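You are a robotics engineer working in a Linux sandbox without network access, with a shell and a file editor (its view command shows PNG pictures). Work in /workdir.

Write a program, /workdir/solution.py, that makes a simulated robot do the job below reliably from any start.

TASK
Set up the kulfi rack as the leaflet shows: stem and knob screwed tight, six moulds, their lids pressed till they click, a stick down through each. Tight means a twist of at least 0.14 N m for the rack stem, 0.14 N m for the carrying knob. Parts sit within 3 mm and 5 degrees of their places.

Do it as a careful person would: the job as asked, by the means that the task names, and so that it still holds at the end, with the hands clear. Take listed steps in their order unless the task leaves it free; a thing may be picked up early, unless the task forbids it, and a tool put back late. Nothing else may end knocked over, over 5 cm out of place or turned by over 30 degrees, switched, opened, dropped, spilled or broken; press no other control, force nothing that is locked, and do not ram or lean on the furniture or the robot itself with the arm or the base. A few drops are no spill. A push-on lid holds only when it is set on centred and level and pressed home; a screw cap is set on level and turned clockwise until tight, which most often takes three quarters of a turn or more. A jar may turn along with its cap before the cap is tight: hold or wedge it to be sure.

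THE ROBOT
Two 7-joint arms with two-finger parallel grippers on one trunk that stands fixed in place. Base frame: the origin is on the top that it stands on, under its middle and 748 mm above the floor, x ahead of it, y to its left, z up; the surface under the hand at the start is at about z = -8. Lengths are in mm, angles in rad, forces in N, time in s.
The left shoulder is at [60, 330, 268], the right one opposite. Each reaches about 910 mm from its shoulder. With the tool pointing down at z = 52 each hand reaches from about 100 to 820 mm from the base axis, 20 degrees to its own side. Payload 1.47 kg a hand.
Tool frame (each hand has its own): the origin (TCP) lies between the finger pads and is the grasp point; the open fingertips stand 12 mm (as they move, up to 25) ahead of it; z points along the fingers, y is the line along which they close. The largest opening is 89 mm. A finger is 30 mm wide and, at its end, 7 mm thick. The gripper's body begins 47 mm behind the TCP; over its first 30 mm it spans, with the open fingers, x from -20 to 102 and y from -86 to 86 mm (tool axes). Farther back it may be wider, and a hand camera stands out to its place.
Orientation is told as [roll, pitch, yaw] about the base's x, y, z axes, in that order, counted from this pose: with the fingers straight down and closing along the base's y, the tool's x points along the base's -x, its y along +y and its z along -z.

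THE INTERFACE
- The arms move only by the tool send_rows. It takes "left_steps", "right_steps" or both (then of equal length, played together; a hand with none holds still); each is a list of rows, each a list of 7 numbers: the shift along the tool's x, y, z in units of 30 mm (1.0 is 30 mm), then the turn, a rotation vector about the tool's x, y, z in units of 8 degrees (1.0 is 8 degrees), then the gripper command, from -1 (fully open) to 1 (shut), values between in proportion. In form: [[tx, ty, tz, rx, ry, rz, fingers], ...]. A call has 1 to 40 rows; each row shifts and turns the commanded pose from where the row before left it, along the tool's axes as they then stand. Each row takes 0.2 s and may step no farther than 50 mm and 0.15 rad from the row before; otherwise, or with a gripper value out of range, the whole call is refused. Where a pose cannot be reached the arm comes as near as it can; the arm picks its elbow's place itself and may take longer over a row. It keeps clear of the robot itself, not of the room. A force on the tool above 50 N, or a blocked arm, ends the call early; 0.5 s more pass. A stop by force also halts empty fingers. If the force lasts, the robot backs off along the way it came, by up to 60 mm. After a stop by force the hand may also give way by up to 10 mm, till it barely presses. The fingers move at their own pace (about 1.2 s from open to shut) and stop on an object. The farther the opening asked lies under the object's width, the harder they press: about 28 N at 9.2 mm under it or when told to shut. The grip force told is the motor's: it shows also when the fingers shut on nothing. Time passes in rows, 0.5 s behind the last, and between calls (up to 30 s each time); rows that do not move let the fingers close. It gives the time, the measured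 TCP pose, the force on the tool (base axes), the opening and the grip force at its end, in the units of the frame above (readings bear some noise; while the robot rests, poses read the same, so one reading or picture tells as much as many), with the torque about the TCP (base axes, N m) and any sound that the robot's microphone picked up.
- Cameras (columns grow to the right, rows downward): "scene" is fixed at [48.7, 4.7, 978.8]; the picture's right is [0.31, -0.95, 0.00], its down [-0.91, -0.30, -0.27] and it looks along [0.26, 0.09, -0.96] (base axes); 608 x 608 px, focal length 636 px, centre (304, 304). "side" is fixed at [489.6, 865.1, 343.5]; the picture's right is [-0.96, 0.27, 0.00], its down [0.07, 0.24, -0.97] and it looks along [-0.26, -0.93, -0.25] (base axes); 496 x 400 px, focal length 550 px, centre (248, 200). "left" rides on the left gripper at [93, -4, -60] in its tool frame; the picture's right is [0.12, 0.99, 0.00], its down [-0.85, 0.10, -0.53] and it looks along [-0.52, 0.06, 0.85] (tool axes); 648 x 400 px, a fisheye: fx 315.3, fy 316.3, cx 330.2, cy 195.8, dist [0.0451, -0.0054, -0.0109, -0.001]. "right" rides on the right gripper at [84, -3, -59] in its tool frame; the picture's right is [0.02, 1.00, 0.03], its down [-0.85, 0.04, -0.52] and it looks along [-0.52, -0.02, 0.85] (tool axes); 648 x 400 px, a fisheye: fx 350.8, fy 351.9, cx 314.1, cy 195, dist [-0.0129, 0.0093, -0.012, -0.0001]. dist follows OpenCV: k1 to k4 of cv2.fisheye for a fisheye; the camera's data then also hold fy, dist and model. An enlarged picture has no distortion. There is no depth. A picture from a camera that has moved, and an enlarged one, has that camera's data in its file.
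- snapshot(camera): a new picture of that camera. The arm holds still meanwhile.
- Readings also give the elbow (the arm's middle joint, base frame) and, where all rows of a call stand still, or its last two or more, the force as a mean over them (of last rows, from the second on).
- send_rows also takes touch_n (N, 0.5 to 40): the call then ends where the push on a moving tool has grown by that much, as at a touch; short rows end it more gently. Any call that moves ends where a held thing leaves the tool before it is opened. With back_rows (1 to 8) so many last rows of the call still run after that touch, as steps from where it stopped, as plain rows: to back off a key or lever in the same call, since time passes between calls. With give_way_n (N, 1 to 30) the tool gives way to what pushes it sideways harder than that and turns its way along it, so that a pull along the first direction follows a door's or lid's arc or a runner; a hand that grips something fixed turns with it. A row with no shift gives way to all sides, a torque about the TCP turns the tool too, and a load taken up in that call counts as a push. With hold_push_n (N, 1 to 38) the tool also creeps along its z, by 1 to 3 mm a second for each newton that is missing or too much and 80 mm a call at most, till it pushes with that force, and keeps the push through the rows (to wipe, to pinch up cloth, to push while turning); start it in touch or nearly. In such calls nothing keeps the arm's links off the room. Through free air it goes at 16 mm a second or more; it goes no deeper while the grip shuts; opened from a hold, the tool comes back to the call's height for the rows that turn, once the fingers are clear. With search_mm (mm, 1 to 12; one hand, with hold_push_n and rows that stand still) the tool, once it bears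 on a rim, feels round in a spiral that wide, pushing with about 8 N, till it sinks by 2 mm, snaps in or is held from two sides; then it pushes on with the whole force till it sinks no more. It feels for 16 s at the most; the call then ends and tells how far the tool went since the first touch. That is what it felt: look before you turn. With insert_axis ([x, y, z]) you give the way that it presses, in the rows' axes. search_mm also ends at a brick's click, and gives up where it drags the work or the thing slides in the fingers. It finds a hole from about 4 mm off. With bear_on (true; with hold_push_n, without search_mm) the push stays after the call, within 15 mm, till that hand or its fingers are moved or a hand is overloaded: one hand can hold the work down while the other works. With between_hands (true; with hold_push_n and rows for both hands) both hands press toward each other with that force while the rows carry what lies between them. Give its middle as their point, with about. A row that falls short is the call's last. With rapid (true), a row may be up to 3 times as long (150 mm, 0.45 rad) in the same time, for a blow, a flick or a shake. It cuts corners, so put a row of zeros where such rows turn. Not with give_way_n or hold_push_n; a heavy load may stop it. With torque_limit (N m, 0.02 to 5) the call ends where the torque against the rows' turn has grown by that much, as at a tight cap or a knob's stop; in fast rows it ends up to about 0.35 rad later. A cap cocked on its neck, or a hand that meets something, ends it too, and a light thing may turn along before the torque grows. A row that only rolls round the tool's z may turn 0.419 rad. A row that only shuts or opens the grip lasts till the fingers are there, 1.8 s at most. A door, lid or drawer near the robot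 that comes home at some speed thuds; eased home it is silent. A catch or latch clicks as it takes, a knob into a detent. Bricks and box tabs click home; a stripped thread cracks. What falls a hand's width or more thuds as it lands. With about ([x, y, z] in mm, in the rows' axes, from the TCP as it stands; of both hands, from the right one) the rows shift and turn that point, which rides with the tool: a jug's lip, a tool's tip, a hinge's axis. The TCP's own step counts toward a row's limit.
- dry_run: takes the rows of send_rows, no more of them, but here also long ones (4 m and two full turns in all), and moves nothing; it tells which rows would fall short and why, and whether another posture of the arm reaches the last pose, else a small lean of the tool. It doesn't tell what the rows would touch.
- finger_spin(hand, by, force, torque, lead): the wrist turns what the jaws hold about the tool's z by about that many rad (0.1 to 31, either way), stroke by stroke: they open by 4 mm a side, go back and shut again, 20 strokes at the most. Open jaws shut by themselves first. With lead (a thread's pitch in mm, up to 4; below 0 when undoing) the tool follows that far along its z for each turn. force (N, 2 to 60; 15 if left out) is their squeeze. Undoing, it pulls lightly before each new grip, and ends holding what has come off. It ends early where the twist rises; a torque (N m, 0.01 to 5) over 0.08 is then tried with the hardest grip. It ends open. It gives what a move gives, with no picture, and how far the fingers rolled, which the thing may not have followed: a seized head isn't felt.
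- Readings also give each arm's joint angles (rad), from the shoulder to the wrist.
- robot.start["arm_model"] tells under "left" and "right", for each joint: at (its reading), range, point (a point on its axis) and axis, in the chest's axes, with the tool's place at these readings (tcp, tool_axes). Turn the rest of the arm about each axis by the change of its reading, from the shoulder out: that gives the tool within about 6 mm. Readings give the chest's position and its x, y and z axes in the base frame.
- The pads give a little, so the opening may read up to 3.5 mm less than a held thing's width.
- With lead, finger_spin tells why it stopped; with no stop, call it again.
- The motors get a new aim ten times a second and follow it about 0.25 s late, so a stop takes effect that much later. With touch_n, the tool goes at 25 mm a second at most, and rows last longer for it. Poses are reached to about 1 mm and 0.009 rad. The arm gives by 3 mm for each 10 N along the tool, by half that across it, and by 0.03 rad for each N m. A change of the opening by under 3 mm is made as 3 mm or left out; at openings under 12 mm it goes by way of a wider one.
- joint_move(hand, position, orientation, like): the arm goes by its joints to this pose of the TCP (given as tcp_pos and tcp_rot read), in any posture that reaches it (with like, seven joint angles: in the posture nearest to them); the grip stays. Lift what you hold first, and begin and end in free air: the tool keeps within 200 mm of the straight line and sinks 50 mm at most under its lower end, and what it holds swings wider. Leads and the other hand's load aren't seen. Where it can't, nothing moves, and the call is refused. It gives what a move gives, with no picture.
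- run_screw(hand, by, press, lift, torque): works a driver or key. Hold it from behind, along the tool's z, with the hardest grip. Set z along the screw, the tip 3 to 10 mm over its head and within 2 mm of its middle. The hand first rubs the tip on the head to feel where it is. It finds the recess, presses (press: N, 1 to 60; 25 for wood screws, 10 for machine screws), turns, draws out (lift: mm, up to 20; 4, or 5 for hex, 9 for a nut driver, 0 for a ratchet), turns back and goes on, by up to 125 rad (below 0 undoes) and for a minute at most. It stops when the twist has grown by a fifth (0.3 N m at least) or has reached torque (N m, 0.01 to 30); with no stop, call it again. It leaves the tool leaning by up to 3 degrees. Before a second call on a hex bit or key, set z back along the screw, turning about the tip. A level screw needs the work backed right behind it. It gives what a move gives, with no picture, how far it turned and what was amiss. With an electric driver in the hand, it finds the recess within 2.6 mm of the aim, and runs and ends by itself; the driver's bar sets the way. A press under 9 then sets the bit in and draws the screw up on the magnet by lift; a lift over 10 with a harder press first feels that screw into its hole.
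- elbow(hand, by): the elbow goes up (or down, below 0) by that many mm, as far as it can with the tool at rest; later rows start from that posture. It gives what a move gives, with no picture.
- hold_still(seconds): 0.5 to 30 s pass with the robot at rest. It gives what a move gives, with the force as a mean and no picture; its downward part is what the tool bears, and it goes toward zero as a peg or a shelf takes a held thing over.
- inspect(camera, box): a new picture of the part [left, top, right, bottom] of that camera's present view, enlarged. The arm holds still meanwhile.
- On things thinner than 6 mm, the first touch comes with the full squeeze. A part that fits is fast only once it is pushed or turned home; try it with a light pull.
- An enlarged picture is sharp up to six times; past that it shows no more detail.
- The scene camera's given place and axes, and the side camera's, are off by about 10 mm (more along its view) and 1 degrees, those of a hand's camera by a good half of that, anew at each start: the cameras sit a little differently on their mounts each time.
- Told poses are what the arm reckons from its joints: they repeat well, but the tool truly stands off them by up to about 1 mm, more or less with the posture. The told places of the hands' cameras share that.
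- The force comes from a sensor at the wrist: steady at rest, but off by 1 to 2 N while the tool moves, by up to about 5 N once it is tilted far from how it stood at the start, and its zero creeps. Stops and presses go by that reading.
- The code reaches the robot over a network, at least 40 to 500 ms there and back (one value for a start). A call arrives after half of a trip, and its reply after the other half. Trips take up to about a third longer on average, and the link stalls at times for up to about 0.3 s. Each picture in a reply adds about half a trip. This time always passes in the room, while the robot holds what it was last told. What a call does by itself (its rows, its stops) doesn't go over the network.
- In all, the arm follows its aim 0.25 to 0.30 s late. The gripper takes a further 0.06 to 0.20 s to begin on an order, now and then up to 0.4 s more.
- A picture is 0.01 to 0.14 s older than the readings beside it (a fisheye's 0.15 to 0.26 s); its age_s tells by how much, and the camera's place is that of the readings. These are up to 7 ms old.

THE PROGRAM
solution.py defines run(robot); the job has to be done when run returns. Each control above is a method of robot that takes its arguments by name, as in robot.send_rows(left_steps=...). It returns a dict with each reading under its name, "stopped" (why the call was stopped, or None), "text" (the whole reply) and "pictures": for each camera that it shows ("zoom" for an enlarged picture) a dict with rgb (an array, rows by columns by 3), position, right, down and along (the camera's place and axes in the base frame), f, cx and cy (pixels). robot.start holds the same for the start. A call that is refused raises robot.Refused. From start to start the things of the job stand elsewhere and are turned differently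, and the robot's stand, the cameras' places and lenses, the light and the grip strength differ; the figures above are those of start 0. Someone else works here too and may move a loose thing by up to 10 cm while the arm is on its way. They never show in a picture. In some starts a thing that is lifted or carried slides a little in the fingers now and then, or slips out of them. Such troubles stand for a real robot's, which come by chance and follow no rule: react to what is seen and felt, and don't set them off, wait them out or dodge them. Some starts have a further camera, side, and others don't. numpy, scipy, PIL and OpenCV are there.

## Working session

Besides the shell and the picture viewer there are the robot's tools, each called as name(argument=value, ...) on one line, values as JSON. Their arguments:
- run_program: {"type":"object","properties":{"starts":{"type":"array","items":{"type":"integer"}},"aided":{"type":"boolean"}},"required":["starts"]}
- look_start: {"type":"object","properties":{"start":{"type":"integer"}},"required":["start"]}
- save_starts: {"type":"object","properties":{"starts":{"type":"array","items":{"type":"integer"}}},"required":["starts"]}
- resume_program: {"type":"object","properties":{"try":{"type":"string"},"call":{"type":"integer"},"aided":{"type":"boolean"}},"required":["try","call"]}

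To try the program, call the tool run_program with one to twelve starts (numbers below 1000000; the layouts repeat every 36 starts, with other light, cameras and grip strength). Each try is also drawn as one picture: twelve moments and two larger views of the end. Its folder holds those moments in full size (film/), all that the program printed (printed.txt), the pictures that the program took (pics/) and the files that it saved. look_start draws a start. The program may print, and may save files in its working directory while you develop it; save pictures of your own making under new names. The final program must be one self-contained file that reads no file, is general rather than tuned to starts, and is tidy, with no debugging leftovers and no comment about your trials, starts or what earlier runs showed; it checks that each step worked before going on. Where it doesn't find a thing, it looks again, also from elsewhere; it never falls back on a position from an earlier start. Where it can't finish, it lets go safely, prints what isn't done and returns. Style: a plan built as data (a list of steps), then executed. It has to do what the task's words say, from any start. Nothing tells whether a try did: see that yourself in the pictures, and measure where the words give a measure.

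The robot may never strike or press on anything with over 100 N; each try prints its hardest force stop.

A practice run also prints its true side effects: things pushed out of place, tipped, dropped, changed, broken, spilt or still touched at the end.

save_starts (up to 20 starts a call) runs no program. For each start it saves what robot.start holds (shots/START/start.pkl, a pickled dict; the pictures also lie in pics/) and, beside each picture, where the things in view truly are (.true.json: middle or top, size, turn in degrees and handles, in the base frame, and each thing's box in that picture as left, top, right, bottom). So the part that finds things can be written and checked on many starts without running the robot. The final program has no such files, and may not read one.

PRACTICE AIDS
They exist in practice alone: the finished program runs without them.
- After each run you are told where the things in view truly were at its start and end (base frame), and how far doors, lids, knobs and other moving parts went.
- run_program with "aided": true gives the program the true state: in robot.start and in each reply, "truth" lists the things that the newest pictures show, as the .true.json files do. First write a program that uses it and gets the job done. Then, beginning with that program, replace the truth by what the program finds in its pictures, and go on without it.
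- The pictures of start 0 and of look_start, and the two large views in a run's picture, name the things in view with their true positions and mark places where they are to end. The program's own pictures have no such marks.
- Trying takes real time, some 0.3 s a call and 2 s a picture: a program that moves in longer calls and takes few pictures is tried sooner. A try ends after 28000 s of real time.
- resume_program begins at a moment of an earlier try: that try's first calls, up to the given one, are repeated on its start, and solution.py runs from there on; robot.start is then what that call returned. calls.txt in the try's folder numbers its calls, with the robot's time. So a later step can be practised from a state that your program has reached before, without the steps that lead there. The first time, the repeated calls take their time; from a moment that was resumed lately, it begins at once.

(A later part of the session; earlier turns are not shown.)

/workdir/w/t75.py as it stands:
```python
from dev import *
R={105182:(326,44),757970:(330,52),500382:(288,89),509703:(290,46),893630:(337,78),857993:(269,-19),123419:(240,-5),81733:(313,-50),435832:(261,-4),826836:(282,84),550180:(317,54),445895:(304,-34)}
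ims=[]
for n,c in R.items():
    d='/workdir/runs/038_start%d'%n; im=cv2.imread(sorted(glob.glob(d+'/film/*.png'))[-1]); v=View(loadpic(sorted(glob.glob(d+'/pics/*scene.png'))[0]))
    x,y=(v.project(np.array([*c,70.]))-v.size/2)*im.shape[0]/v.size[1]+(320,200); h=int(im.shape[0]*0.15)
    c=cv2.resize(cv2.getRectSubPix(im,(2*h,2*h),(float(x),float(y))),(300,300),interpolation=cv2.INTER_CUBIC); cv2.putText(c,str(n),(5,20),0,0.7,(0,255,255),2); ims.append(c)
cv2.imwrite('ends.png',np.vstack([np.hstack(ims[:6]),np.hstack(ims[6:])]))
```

View /workdir/w/m6.png

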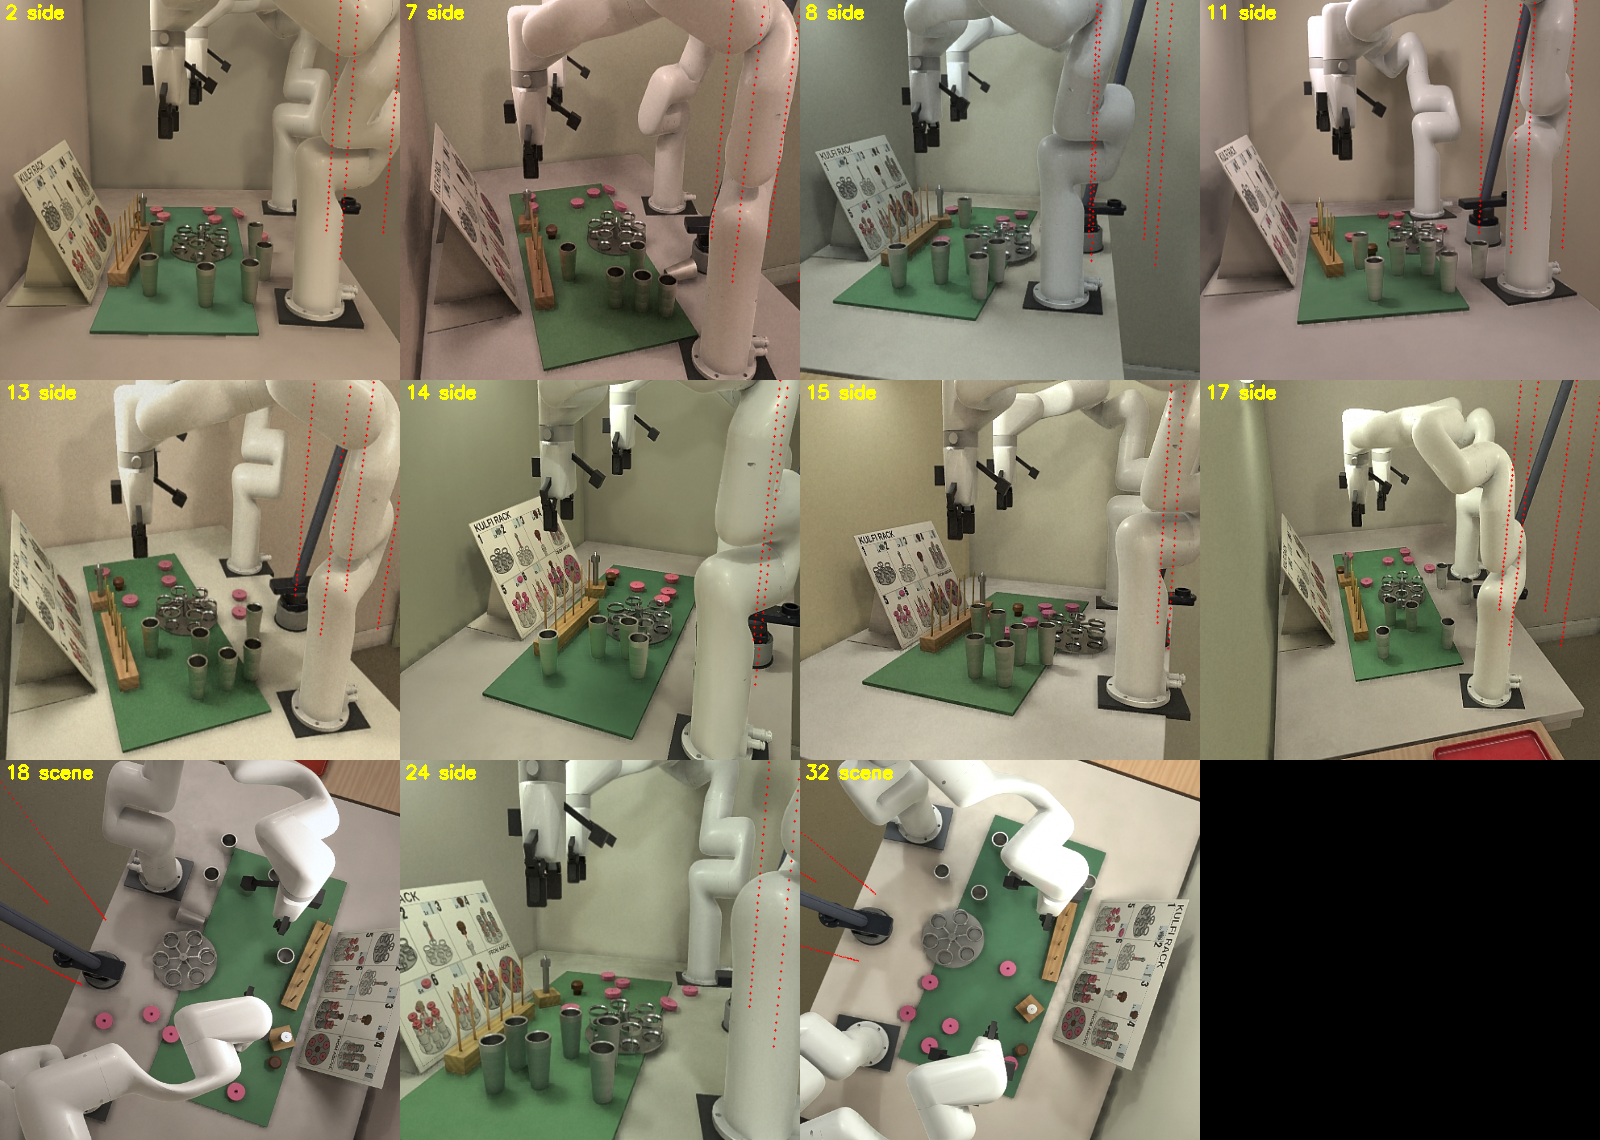

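```bash
cd /workdir/w && sed -i 's/^R=.*/R={509703:(286,22),251142:(334,71),309896:(277,71),458218:(300,-167),34176:(244,-172),233690:(288,-34),263755:(347,-93),470288:(337,-140),863375:(279,-45),667359:(187,94),9893:(318,-6),765428:(268,13)}/; s/038_start/040_start/' t75.py && python t75.py; cd /workdir; cmp solution.py runs/040_start765428/solution.py && echo "solution.py is the file that was run"; grep -n -i "DEV\|truth\|open(\|pickle\|trial\|debug\|earlier\|seed" solution.py; grep -n "^import\|^from\|print(" solution.py; grep -c "held thing left" runs/040_*/printed.txt; python - <<'EOF'
import numpy as np
E={509703:(32,45,73,105,165,86),251142:(31,44,71,101,157,82),309896:(37,51,81,115,178,94),458218:(34,46,73,103,160,85),34176:(36,50,81,116,181,95),263755:(33,45,72,102,158,84),470288:(35,47,74,104,161,86),863375:(35,49,79,113,178,93),667359:(33,46,73,104,161,85),9893:(34,48,79,113,177,92),765428:(29,42,69,99,157,81)}
N=np.array([32,45,73,106,166.5,86.5]); print('worst height residual %.1f mm'%max(np.abs(np.array(z)-np.polyval(np.polyfit(N,z,1),N)).max() for z in E.values()))
EOF
```

```text
solution.py is the file that was run
7:import itertools
8:from collections import deque
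9:from dataclasses import dataclass, field, replace
10:from functools import lru_cache, partial
12:import cv2
13:import numpy as np
14:from scipy.spatial.transform import Rotation
2304:                print(f"{name}: {trouble}")
2314:    print("Not done: " + "; ".join(name for name, *_ in to_do) if to_do else "The kulfi rack is set up.")
runs/040_start233690/printed.txt:1
runs/040_start251142/printed.txt:2
runs/040_start263755/printed.txt:0
runs/040_start309896/printed.txt:0
runs/040_start34176/printed.txt:0
runs/040_start458218/printed.txt:1
runs/040_start470288/printed.txt:0
runs/040_start509703/printed.txt:1
runs/040_start667359/printed.txt:0
runs/040_start765428/printed.txt:0
runs/040_start863375/printed.txt:0
runs/040_start9893/printed.txt:0
worst height residual 1.1 mm
```

View /workdir/w/ends.png

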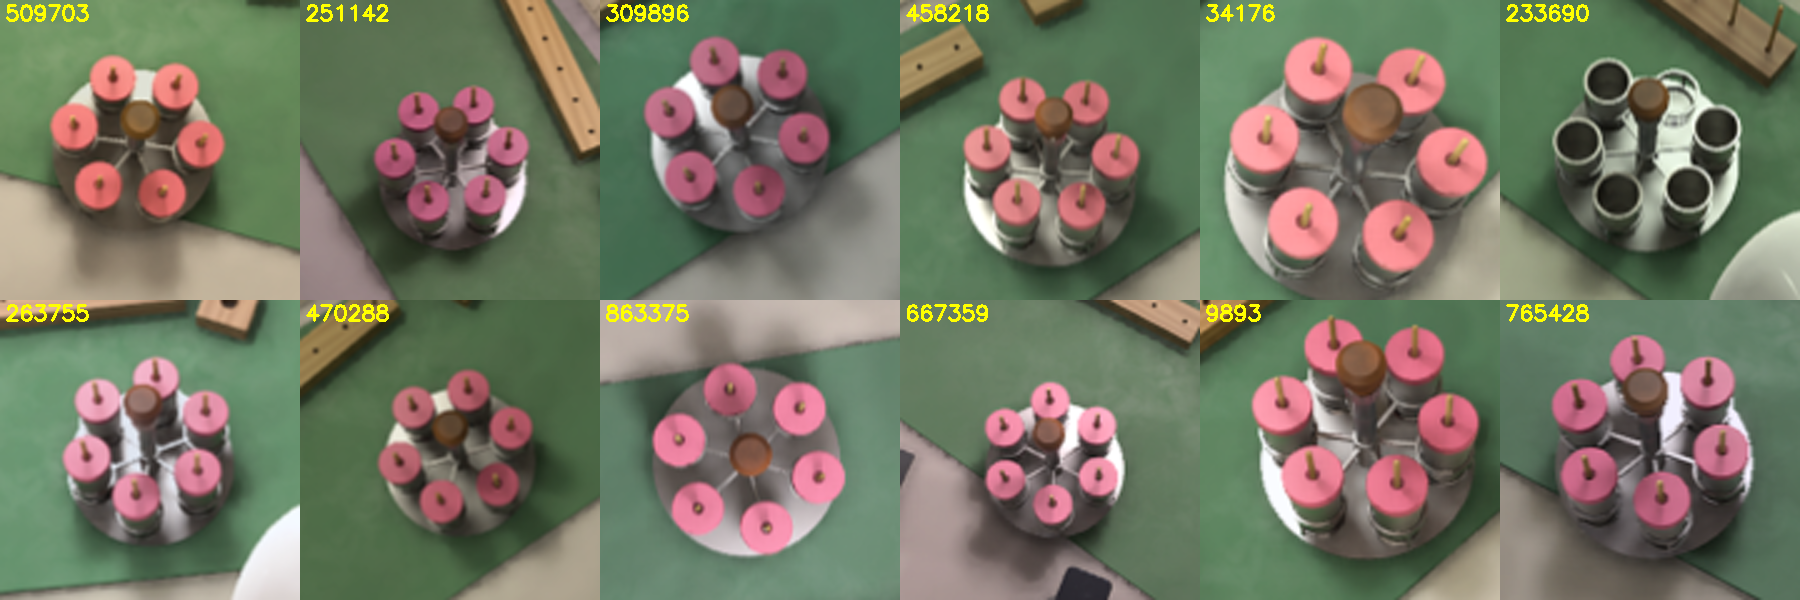

